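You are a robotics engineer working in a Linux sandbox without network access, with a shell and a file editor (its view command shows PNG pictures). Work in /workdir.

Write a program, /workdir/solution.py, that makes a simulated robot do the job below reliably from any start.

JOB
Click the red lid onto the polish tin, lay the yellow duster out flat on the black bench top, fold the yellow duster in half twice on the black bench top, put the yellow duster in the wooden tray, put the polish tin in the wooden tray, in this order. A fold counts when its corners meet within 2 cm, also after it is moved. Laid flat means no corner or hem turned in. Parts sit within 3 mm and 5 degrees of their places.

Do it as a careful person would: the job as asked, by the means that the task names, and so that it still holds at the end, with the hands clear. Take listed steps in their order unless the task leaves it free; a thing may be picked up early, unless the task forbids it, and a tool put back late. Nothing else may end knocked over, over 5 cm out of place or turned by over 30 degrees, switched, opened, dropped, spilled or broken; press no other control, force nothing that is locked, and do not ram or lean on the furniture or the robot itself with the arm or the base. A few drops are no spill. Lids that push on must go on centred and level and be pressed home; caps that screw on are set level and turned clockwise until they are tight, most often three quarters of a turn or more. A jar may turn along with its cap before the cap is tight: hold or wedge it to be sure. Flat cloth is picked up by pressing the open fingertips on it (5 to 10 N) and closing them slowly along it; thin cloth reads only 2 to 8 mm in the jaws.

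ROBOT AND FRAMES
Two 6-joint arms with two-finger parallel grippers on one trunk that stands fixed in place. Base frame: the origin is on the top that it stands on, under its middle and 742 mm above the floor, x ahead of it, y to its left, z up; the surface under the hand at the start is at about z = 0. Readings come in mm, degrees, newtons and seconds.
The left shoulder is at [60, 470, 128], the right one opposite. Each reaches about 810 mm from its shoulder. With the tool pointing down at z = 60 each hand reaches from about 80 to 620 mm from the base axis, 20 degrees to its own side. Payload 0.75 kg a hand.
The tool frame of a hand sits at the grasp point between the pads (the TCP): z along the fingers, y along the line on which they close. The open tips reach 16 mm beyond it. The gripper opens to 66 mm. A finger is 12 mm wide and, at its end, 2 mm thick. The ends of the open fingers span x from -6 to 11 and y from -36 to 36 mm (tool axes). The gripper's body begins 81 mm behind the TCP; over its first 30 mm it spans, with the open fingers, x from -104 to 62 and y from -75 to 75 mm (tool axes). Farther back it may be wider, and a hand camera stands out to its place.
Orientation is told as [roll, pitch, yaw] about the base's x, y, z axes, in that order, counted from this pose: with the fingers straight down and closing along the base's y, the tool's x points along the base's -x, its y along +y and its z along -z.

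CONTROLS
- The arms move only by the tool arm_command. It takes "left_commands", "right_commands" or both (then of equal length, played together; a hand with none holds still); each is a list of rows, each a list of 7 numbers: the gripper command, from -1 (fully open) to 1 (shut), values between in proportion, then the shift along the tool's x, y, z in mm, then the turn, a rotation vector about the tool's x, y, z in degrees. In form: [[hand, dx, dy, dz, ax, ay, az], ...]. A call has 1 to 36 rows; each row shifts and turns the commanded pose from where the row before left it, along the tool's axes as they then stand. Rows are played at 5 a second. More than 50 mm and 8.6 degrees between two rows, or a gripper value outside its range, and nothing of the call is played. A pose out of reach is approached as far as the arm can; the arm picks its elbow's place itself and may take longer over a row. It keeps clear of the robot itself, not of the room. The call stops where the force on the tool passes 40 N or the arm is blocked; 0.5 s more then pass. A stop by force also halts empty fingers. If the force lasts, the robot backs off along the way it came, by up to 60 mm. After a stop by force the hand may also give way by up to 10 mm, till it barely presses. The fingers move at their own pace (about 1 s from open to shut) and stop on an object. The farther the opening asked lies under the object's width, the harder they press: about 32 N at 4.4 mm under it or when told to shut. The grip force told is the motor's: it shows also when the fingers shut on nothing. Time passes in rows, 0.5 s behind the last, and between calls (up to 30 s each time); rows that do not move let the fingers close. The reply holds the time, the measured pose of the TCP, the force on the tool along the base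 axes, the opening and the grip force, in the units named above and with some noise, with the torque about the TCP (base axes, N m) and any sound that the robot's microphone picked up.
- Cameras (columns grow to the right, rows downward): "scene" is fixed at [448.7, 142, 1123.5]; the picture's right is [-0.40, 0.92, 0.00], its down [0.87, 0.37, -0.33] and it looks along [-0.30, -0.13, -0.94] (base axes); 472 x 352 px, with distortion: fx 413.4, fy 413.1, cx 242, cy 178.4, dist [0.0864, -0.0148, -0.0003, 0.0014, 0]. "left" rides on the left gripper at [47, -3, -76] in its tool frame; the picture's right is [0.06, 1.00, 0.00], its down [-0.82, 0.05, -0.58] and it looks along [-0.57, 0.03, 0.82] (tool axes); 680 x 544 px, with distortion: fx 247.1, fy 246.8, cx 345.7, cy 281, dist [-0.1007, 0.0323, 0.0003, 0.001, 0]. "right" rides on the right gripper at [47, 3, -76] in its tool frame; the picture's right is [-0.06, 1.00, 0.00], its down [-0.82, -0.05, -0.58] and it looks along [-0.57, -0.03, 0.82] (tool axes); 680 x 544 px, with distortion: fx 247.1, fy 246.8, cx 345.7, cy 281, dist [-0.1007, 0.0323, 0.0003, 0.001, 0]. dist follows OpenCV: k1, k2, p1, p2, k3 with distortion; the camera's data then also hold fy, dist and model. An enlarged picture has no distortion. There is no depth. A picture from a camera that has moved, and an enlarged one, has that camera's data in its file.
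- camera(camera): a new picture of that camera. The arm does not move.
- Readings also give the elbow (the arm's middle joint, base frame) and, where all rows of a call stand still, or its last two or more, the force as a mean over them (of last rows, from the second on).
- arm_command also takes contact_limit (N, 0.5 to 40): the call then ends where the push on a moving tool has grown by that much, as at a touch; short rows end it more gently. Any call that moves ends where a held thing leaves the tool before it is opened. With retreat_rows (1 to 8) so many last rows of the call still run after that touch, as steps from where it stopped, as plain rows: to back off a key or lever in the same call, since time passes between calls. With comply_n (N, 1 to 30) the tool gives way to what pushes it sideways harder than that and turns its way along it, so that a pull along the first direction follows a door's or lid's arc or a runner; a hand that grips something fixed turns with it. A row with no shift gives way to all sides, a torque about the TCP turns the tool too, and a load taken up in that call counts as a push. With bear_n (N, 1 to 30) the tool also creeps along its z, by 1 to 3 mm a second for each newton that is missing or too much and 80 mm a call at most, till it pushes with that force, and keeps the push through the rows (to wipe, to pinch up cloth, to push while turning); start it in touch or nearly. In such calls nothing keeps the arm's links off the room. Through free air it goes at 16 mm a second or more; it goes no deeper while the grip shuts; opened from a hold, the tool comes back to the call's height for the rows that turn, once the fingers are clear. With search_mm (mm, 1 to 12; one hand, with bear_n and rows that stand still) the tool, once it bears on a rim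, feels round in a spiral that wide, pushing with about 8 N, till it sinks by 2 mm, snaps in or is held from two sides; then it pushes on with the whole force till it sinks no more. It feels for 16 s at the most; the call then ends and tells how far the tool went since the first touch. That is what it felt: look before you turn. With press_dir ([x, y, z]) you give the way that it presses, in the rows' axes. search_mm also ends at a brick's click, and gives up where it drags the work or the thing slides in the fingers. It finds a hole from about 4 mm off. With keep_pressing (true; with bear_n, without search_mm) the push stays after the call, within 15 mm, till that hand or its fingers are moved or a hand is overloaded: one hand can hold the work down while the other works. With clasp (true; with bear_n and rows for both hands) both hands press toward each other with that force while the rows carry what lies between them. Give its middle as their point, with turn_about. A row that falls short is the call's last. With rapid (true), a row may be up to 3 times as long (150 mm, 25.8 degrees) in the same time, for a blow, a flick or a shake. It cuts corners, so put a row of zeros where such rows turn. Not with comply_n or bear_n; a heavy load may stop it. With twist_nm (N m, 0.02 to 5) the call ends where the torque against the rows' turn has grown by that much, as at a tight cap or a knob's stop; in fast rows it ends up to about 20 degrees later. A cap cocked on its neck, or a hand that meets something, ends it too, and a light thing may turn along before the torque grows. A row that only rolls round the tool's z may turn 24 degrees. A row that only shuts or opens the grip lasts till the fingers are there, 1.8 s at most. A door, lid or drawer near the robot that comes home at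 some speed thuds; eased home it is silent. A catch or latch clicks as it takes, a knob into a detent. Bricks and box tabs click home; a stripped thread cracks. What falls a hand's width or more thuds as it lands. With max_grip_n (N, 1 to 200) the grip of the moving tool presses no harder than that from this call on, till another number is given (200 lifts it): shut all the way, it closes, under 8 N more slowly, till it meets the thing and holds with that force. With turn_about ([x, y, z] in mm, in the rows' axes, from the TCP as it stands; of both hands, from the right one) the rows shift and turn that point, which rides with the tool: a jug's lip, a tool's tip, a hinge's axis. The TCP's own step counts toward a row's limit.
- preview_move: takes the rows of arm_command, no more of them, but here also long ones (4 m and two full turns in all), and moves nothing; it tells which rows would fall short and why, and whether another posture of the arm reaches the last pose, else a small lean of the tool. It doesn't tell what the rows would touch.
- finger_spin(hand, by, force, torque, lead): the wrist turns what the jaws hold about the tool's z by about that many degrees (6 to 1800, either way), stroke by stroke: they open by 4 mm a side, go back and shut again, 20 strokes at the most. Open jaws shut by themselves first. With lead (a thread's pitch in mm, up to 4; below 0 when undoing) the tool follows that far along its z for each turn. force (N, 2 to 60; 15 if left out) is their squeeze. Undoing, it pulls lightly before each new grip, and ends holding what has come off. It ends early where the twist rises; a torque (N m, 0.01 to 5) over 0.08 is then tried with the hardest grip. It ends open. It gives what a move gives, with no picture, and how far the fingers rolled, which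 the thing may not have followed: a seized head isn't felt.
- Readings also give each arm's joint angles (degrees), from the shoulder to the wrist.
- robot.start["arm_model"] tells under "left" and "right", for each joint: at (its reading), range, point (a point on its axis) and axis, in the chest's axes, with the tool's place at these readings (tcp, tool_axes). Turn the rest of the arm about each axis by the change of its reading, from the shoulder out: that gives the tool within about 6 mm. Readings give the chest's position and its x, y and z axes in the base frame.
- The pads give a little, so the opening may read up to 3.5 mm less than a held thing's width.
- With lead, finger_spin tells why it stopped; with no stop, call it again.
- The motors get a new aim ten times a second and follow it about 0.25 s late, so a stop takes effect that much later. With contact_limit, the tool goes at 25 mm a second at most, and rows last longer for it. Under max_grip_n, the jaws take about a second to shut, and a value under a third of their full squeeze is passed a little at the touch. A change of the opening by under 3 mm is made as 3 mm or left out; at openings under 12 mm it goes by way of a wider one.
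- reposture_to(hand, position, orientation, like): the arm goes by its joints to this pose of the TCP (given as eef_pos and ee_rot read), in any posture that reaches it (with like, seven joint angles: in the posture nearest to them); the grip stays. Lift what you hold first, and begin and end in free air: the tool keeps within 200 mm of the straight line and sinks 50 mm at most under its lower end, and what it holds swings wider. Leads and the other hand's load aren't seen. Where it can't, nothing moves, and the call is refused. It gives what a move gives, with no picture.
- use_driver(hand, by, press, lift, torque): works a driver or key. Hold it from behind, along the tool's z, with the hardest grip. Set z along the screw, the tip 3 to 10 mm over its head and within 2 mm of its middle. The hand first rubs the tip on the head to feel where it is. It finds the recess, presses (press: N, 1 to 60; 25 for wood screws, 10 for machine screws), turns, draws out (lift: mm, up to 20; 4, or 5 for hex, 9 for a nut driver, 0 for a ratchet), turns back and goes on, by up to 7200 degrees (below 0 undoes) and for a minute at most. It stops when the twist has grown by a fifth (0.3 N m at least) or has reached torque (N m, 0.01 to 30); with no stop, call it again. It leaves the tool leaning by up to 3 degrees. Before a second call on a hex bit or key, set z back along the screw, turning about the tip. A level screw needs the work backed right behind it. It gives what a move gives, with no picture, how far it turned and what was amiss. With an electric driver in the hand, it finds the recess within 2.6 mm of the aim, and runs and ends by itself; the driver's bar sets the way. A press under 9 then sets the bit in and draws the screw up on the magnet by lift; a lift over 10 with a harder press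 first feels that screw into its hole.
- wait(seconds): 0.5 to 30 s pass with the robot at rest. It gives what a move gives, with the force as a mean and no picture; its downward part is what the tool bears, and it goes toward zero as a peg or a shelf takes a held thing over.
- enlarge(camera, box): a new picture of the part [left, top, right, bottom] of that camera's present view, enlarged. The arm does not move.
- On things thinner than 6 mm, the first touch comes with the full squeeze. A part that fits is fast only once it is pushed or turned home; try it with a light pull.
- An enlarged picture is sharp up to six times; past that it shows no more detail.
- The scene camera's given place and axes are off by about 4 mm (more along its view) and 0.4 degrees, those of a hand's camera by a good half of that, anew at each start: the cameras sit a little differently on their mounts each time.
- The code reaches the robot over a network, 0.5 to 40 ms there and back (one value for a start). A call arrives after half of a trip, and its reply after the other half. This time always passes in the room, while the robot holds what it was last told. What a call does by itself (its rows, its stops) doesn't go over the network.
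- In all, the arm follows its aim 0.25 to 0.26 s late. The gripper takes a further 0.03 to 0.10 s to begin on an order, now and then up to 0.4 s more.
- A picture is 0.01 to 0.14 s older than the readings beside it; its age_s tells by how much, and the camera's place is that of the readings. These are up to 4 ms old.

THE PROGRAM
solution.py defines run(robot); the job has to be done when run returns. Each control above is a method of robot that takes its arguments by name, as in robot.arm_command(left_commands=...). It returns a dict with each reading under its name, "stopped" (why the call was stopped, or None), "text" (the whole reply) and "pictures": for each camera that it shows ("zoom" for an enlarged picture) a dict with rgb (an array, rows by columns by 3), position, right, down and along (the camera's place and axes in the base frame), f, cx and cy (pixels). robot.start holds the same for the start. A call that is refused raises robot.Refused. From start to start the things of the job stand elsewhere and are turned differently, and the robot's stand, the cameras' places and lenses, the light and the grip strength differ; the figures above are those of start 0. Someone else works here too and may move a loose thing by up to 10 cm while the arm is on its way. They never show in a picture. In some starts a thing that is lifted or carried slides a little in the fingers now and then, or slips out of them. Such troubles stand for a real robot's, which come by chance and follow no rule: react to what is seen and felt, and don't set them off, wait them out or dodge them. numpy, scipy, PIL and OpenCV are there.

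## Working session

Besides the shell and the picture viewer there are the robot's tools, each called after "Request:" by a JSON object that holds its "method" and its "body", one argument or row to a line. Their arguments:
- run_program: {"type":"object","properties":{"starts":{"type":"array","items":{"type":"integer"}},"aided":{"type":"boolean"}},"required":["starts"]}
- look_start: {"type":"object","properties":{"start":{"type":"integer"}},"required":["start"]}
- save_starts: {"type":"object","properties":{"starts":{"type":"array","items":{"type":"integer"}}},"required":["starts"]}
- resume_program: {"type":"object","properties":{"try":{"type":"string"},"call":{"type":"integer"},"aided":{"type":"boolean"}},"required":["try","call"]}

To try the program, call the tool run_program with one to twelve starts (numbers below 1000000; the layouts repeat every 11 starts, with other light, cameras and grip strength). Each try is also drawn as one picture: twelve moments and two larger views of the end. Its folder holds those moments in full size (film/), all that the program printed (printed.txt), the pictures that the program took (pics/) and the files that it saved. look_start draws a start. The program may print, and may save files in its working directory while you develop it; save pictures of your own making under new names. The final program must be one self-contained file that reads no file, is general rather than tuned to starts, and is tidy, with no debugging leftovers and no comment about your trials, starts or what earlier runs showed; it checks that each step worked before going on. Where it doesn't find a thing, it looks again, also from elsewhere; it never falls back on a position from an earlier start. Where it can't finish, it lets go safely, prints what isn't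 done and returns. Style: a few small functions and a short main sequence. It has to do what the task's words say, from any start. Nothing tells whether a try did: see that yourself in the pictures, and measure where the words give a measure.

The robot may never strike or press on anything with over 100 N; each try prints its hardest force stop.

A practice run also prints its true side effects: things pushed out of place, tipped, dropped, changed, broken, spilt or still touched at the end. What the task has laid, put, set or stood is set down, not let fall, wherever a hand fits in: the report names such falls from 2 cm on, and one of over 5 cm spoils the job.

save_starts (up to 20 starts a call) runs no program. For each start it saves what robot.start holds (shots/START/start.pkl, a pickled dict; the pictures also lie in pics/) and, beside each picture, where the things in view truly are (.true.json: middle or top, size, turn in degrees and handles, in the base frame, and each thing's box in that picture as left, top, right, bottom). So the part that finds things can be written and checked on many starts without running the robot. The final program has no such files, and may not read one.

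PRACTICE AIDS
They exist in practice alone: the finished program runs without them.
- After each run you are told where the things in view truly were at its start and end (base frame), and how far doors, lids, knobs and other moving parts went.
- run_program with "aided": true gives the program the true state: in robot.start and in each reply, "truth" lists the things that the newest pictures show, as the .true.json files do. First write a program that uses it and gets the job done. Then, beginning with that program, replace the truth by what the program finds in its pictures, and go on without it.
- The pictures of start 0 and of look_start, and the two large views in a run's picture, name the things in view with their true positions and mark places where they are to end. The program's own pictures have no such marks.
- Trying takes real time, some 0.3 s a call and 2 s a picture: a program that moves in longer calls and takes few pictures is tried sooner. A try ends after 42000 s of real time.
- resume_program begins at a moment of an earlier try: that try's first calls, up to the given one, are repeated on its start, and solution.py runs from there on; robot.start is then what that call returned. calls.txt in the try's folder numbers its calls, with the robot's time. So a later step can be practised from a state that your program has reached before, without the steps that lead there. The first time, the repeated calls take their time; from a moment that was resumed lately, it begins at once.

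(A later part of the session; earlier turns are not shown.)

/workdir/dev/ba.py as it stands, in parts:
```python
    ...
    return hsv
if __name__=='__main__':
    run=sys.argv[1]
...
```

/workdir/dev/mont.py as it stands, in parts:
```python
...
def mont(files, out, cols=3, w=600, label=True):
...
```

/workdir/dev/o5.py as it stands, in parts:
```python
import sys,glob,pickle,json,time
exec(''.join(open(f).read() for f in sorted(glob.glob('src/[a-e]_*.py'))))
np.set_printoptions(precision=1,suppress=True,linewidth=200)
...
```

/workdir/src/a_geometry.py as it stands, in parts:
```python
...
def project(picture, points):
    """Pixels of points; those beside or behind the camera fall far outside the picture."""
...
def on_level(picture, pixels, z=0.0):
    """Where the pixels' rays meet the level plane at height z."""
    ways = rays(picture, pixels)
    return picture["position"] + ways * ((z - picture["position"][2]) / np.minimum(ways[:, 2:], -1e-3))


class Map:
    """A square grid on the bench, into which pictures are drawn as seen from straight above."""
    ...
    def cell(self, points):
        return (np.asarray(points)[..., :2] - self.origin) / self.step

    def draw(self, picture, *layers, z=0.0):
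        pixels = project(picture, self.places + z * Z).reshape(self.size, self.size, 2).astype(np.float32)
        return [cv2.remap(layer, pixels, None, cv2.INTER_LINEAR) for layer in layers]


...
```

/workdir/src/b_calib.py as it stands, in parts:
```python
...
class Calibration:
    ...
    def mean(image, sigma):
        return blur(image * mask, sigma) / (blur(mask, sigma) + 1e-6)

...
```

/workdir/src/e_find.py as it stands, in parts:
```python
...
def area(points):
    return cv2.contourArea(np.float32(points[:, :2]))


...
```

Request:
{"method": "run_program", "body": {
  "starts": [0,1,2,3,4,5,6,7,8,9,10,12],
  "aided": true
}}

```text
start 0: the program ran to its end; ended at 255 s after 201 calls; force stops 0; side effects: none; picture: runs/011_start0/film.png
truly, at the start (base frame, mm): polish tin middle [277.0, -281.0, 18.0], turned 155.0 degrees; polish tin lid middle [351.0, -390.0, 7.0], turned 147.0 degrees; yellow duster middle [-152.0, -170.0, 23.0], its own corners [[-109.0, -198.0, 1.0], [-106.0, -56.0, 2.0], [-104.0, -203.0, 45.0], [-201.0, -278.0, 1.0]], 23% lying open; black bench top top [90.0, -100.0, 0.0], turned 90.0 degrees; wooden tray top [218.0, 224.0, 6.0], turned 96.0 degrees; wooden tray middle [218.0, 224.0, 14.0], turned 96.0 degrees
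truly, at the end (base frame, mm): polish tin middle [306.0, -547.0, 18.0], turned 112.0 degrees; polish tin lid middle [306.0, -547.0, 33.0], turned 113.0 degrees; yellow duster middle [268.0, -238.0, 8.0], its own corners [[282.0, -150.0, 12.0], [201.0, -108.0, 1.0], [365.0, -282.0, 1.0], [373.0, -361.0, 24.0]], 44% lying open; black bench top top [90.0, -100.0, 0.0], turned 90.0 degrees; wooden tray top [218.0, 224.0, 6.0], turned 96.0 degrees; wooden tray middle [218.0, 224.0, 14.0], turned 96.0 degrees

start 1: the program ran to its end; ended at 269 s after 216 calls; force stops 2, the hardest at 46 N; side effects: none; picture: runs/011_start1/film.png
truly, at the start (base frame, mm): polish tin middle [333.0, -314.0, 18.0], turned 115.0 degrees; polish tin lid middle [255.0, -461.0, 7.0], turned 87.0 degrees; yellow duster middle [-141.0, -60.0, 23.0], its own corners [[-80.0, -84.0, 1.0], [-99.0, 50.0, 2.0], [-107.0, -101.0, 10.0], [-190.0, -172.0, 1.0]], 22% lying open; black bench top top [90.0, 0.0, 0.0], turned 90.0 degrees; wooden tray top [145.0, 232.0, 6.0], turned 97.0 degrees; wooden tray middle [145.0, 232.0, 14.0], turned 97.0 degrees
truly, at the end (base frame, mm): polish tin middle [304.0, -544.0, 18.0], turned 67.0 degrees; polish tin lid middle [304.0, -544.0, 33.0], turned 67.0 degrees; yellow duster middle [239.0, -140.0, 2.0], its own corners [[120.0, -292.0, 6.0], [386.0, -302.0, 1.0], [396.0, 11.0, 1.0], [128.0, 9.0, 18.0]], 91% lying open; black bench top top [90.0, 0.0, 0.0], turned 90.0 degrees; wooden tray top [145.0, 232.0, 6.0], turned 97.0 degrees; wooden tray middle [145.0, 232.0, 14.0], turned 97.0 degrees

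start 2: the program ran to its end; ended at 296 s after 221 calls; force stops 1, the hardest at 53 N; side effects: none; picture: runs/011_start2/film.png
truly, at the start (base frame, mm): polish tin middle [290.0, -128.0, 18.0], turned 77.0 degrees; polish tin lid middle [280.0, -232.0, 7.0], turned 141.0 degrees; yellow duster middle [-142.0, -60.0, 20.0], its own corners [[-95.0, -93.0, 1.0], [-82.0, 40.0, 2.0], [-134.0, -115.0, 33.0], [-145.0, -173.0, 1.0]], 24% lying open; black bench top top [90.0, 0.0, 0.0], turned 90.0 degrees; wooden tray top [203.0, 213.0, 6.0], turned 86.0 degrees; wooden tray middle [203.0, 213.0, 14.0], turned 86.0 degrees
truly, at the end (base frame, mm): polish tin middle [295.0, -547.0, 18.0], turned 3.0 degrees; polish tin lid middle [295.0, -547.0, 33.0], turned 77.0 degrees; yellow duster middle [238.0, -135.0, 2.0], its own corners [[391.0, -297.0, 1.0], [92.0, -282.0, 1.0], [101.0, 18.0, 1.0], [391.0, 19.0, 7.0]], 96% lying open; black bench top top [90.0, 0.0, 0.0], turned 90.0 degrees; wooden tray top [203.0, 213.0, 6.0], turned 86.0 degrees; wooden tray middle [203.0, 213.0, 14.0], turned 86.0 degrees

start 3: the program ran to its end; ended at 305 s after 256 calls; force stops 0; side effects: none; picture: runs/011_start3/film.png
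truly, at the start (base frame, mm): polish tin middle [287.0, -219.0, 18.0], turned -111.0 degrees; polish tin lid middle [325.0, -465.0, 7.0], turned -121.0 degrees; yellow duster middle [-170.0, -111.0, 25.0], its own corners [[-115.0, -114.0, 1.0], [-190.0, -9.0, 2.0], [-115.0, -147.0, 24.0], [-171.0, -222.0, 1.0]], 18% lying open; black bench top top [90.0, -100.0, 0.0], turned 90.0 degrees; wooden tray top [78.0, 219.0, 6.0], turned 95.0 degrees
truly, at the end (base frame, mm): polish tin middle [279.0, -231.0, 18.0], turned -115.0 degrees; yellow duster middle [251.0, -132.0, 8.0], its own corners [[110.0, 23.0, 7.0], [113.0, -264.0, 24.0], [360.0, -306.0, 4.0], [421.0, 2.0, -1.0]], 89% lying open; black bench top top [90.0, -100.0, 0.0], turned 90.0 degrees; wooden tray top [78.0, 219.0, 6.0], turned 95.0 degrees; wooden tray middle [78.0, 219.0, 14.0], turned 95.0 degrees

start 4: the program ran to its end; ended at 423 s after 366 calls; force stops 1, the hardest at 51 N; side effects: none; picture: runs/011_start4/film.png
truly, at the start (base frame, mm): polish tin middle [314.0, -193.0, 18.0], turned 44.0 degrees; polish tin lid middle [216.0, -525.0, 7.0], turned -7.0 degrees; yellow duster middle [-140.0, -101.0, 24.0], its own corners [[-86.0, -123.0, 1.0], [-107.0, 2.0, 2.0], [-109.0, -140.0, 25.0], [-179.0, -208.0, 1.0]], 19% lying open; black bench top top [90.0, -100.0, 0.0], turned 90.0 degrees; wooden tray top [213.0, 179.0, 6.0], turned 85.0 degrees; wooden tray middle [213.0, 179.0, 14.0], turned 85.0 degrees
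truly, at the end (base frame, mm): polish tin middle [299.0, -552.0, 18.0], turned -28.0 degrees; polish tin lid middle [299.0, -552.0, 33.0], turned -8.0 degrees; yellow duster middle [246.0, -251.0, 11.0], its own corners [[120.0, -171.0, 16.0], [134.0, -148.0, 1.0], [323.0, -341.0, 8.0], [316.0, -262.0, 1.0]], 39% lying open; black bench top top [90.0, -100.0, 0.0], turned 90.0 degrees; wooden tray top [213.0, 179.0, 6.0], turned 85.0 degrees; wooden tray middle [213.0, 179.0, 14.0], turned 85.0 degrees

start 5: the program ran to its end; ended at 261 s after 193 calls; force stops 0; side effects: none; picture: runs/011_start5/film.png
truly, at the start (base frame, mm): polish tin middle [343.0, -540.0, 18.0], turned 112.0 degrees; polish tin lid middle [269.0, -383.0, 7.0], turned -113.0 degrees; yellow duster middle [-134.0, -170.0, 24.0], its own corners [[-75.0, -199.0, 1.0], [-100.0, -77.0, 2.0], [-114.0, -216.0, 42.0], [-145.0, -284.0, 1.0]], 21% lying open; black bench top top [90.0, -100.0, 0.0], turned 90.0 degrees; wooden tray top [188.0, 238.0, 6.0], turned 107.0 degrees; wooden tray middle [188.0, 238.0, 14.0], turned 107.0 degrees
truly, at the end (base frame, mm): polish tin middle [301.0, -554.0, 18.0], turned 107.0 degrees; polish tin lid middle [301.0, -554.0, 33.0], turned -156.0 degrees; yellow duster middle [197.0, -148.0, 9.0], its own corners [[99.0, -21.0, 9.0], [316.0, -133.0, 1.0], [108.0, -313.0, 7.0], [202.0, -236.0, 1.0]], 46% lying open; black bench top top [90.0, -100.0, 0.0], turned 90.0 degrees; wooden tray top [188.0, 238.0, 6.0], turned 107.0 degrees; wooden tray middle [188.0, 238.0, 14.0], turned 107.0 degrees

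start 6: the program ran to its end; ended at 291 s after 235 calls; force stops 0; side effects: none; picture: runs/011_start6/film.png
truly, at the start (base frame, mm): polish tin middle [251.0, -212.0, 18.0], turned 168.0 degrees; polish tin lid middle [300.0, -333.0, 7.0], turned -88.0 degrees; yellow duster middle [-196.0, -110.0, 25.0], its own corners [[-164.0, -148.0, 1.0], [-145.0, -19.0, 2.0], [-147.0, -116.0, 59.0], [-212.0, -218.0, 7.0]], 18% lying open; black bench top top [90.0, -100.0, 0.0], turned 90.0 degrees; wooden tray top [73.0, 220.0, 6.0], turned 91.0 degrees
truly, at the end (base frame, mm): polish tin middle [303.0, -550.0, 18.0], turned 94.0 degrees; polish tin lid middle [303.0, -550.0, 33.0], turned -140.0 degrees; yellow duster middle [238.0, -143.0, 2.0], its own corners [[403.0, 7.0, 1.0], [90.0, 22.0, 1.0], [82.0, -293.0, 16.0], [383.0, -308.0, 1.0]], 99% lying open; black bench top top [90.0, -100.0, 0.0], turned 90.0 degrees; wooden tray top [73.0, 220.0, 6.0], turned 91.0 degrees; wooden tray middle [73.0, 220.0, 14.0], turned 91.0 degrees

start 7: the program ran to its end; ended at 320 s after 237 calls; force stops 1, the hardest at 48 N; side effects: none; picture: runs/011_start7/film.png
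truly, at the start (base frame, mm): polish tin middle [100.0, 133.0, 18.0], turned 92.0 degrees; polish tin lid middle [64.0, 254.0, 7.0], turned 35.0 degrees; yellow duster middle [487.0, 30.0, 22.0], its own corners [[431.0, 61.0, 1.0], [433.0, -67.0, 2.0], [540.0, 110.0, 29.0], [514.0, 144.0, 1.0]], 23% lying open; black bench top top [260.0, -50.0, 0.0], turned -90.0 degrees; wooden tray top [235.0, -248.0, 6.0], turned -97.0 degrees; wooden tray middle [235.0, -248.0, 14.0], turned -97.0 degrees
truly, at the end (base frame, mm): yellow duster middle [243.0, 63.0, 14.0], its own corners [[245.0, 214.0, 2.0], [216.0, 134.0, 1.0], [320.0, 61.0, 2.0], [236.0, 58.0, 40.0]], 25% lying open; black bench top top [260.0, -50.0, 0.0], turned -90.0 degrees; wooden tray top [235.0, -248.0, 6.0], turned -97.0 degrees; wooden tray middle [235.0, -248.0, 14.0], turned -97.0 degrees

start 8: the program ran to its end; ended at 285 s after 232 calls; force stops 0; side effects: none; picture: runs/011_start8/film.png
truly, at the start (base frame, mm): polish tin middle [337.0, -382.0, 18.0], turned -163.0 degrees; polish tin lid middle [313.0, -189.0, 7.0], turned -130.0 degrees; yellow duster middle [-141.0, -80.0, 25.0], its own corners [[-93.0, -109.0, 1.0], [-103.0, 23.0, 2.0], [-108.0, -115.0, 35.0], [-178.0, -186.0, 1.0]], 20% lying open; black bench top top [90.0, 0.0, 0.0], turned 90.0 degrees; wooden tray top [132.0, 213.0, 6.0], turned 95.0 degrees; wooden tray middle [132.0, 213.0, 14.0], turned 95.0 degrees
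truly, at the end (base frame, mm): polish tin middle [303.0, -551.0, 18.0], turned 161.0 degrees; polish tin lid middle [303.0, -551.0, 33.0], turned 163.0 degrees; yellow duster middle [227.0, -155.0, 3.0], its own corners [[387.0, -11.0, 1.0], [281.0, -249.0, 1.0], [138.0, -298.0, 8.0], [119.0, 2.0, 8.0]], 83% lying open; black bench top top [90.0, 0.0, 0.0], turned 90.0 degrees; wooden tray top [132.0, 213.0, 6.0], turned 95.0 degrees; wooden tray middle [132.0, 213.0, 14.0], turned 95.0 degrees

start 9: the program ran to its end; ended at 305 s after 237 calls; force stops 0; side effects: none; picture: runs/011_start9/film.png
truly, at the start (base frame, mm): polish tin middle [309.0, -303.0, 18.0], turned 141.0 degrees; polish tin lid middle [295.0, -422.0, 7.0], turned -18.0 degrees; yellow duster middle [-132.0, -77.0, 25.0], its own corners [[-83.0, -110.0, 1.0], [-99.0, 26.0, 2.0], [-110.0, -138.0, 14.0], [-179.0, -189.0, 1.0]], 20% lying open; black bench top top [90.0, 0.0, 0.0], turned 90.0 degrees; wooden tray top [206.0, 222.0, 6.0], turned 104.0 degrees; wooden tray middle [206.0, 222.0, 14.0], turned 104.0 degrees
truly, at the end (base frame, mm): polish tin middle [299.0, -549.0, 18.0], turned 87.0 degrees; polish tin lid middle [299.0, -549.0, 33.0], turned -50.0 degrees; yellow duster middle [231.0, -142.0, 2.0], its own corners [[126.0, -301.0, 11.0], [383.0, -294.0, 1.0], [382.0, 19.0, 6.0], [110.0, 1.0, 26.0]], 89% lying open; black bench top top [90.0, 0.0, 0.0], turned 90.0 degrees; wooden tray top [206.0, 222.0, 6.0], turned 104.0 degrees; wooden tray middle [206.0, 222.0, 14.0], turned 104.0 degrees

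start 10: the program ran to its end; ended at 249 s after 191 calls; force stops 5, the hardest at 52 N; side effects: none; picture: runs/011_start10/film.png
truly, at the start (base frame, mm): polish tin middle [343.0, -267.0, 18.0], turned 96.0 degrees; polish tin lid middle [268.0, -511.0, 7.0], turned 130.0 degrees; yellow duster middle [-189.0, -143.0, 22.0], its own corners [[-142.0, -154.0, 1.0], [-171.0, -23.0, 1.0], [-146.0, -175.0, 12.0], [-155.0, -261.0, 1.0]], 23% lying open; black bench top top [90.0, -100.0, 0.0], turned 90.0 degrees; wooden tray top [189.0, 247.0, 6.0], turned 99.0 degrees; wooden tray middle [189.0, 247.0, 14.0], turned 99.0 degrees
truly, at the end (base frame, mm): polish tin middle [296.0, -553.0, 18.0], turned 42.0 degrees; polish tin lid middle [296.0, -553.0, 33.0], turned 122.0 degrees; yellow duster middle [211.0, -143.0, 3.0], its own corners [[103.0, 11.0, 8.0], [122.0, -284.0, 26.0], [371.0, -288.0, 8.0], [284.0, -7.0, 1.0]], 83% lying open; black bench top top [90.0, -100.0, 0.0], turned 90.0 degrees; wooden tray top [189.0, 247.0, 6.0], turned 99.0 degrees; wooden tray middle [189.0, 247.0, 14.0], turned 99.0 degrees

start 12: the program ran to its end; ended at 247 s after 192 calls; force stops 0; side effects: none; picture: runs/011_start12/film.png
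truly, at the start (base frame, mm): polish tin middle [333.0, -314.0, 18.0], turned 115.0 degrees; polish tin lid middle [254.0, -461.0, 7.0], turned 87.0 degrees; yellow duster middle [-141.0, -60.0, 23.0], its own corners [[-80.0, -84.0, 1.0], [-99.0, 50.0, 2.0], [-107.0, -101.0, 10.0], [-190.0, -171.0, 1.0]], 22% lying open; black bench top top [90.0, 0.0, 0.0], turned 90.0 degrees; wooden tray top [145.0, 232.0, 6.0], turned 97.0 degrees; wooden tray middle [145.0, 232.0, 14.0], turned 97.0 degrees
truly, at the end (base frame, mm): polish tin middle [305.0, -545.0, 18.0], turned 65.0 degrees; polish tin lid middle [305.0, -545.0, 33.0], turned 64.0 degrees; yellow duster middle [240.0, -137.0, 2.0], its own corners [[400.0, 13.0, 1.0], [392.0, -296.0, 1.0], [91.0, -290.0, 16.0], [104.0, 21.0, 17.0]], 97% lying open; black bench top top [90.0, 0.0, 0.0], turned 90.0 degrees; wooden tray top [145.0, 232.0, 6.0], turned 97.0 degrees; wooden tray middle [145.0, 232.0, 14.0], turned 97.0 degrees
```

```bash
cd /workdir && cat > dev/seq.py <<'EOF'
import sys,glob,pickle,re
sys.path.insert(0,'dev'); from mont import mont
exec(''.join(open(f).read() for f in sorted(glob.glob('src/[a-e]_*.py'))))
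def top(pic,C=None,half=250,mid=(240,-150),step=2.0,label=''):
    s=1
    if C is not None and C[:,1].mean()>20: s=-1
    M=Map((mid[0],mid[1]*s),half,step); im=M.draw(pic,pic['rgb'],z=3)[0][...,::-1].copy()
    if C is not None:
        for c in C:
            p=on_level(pic,project(pic,c),3)[0]; cv2.circle(im,tuple(np.int32(M.cell(p))),4,(0,255,0) if c[2]<6 else (255,0,0),1)
    im=im.transpose(1,0,2)[::-1,::-1].copy()   # x up, y left
    cv2.putText(im,label,(3,14),0,0.45,(255,255,255),1); return im
if __name__=='__main__':
    run=sys.argv[1]; ims=[]; lo,hi=int(sys.argv[2]),int(sys.argv[3])
    for n in sys.argv[4:]:
        for k in range(lo,hi+1):
            try: pic=pickle.load(open(f'runs/{run}_start{n}/k_{k}lie.pkl','rb')); pts,C=pickle.load(open(f'runs/{run}_start{n}/t_{k}lie.pkl','rb')); ims.append(top(pic,C,label=f'{n}:{k} {area(pts)/992:.0f}%'))
            except FileNotFoundError: ims.append(np.zeros((250,250,3),np.uint8))
    mont(ims,'v/a.png',hi-lo+1,250)
EOF
python3 dev/seq.py 011 2 9 0 1 2 3 4 5; cp v/a.png v/b.png; python3 dev/seq.py 011 2 9 6 7 8 9 10 12
```

```text
(no output)
```

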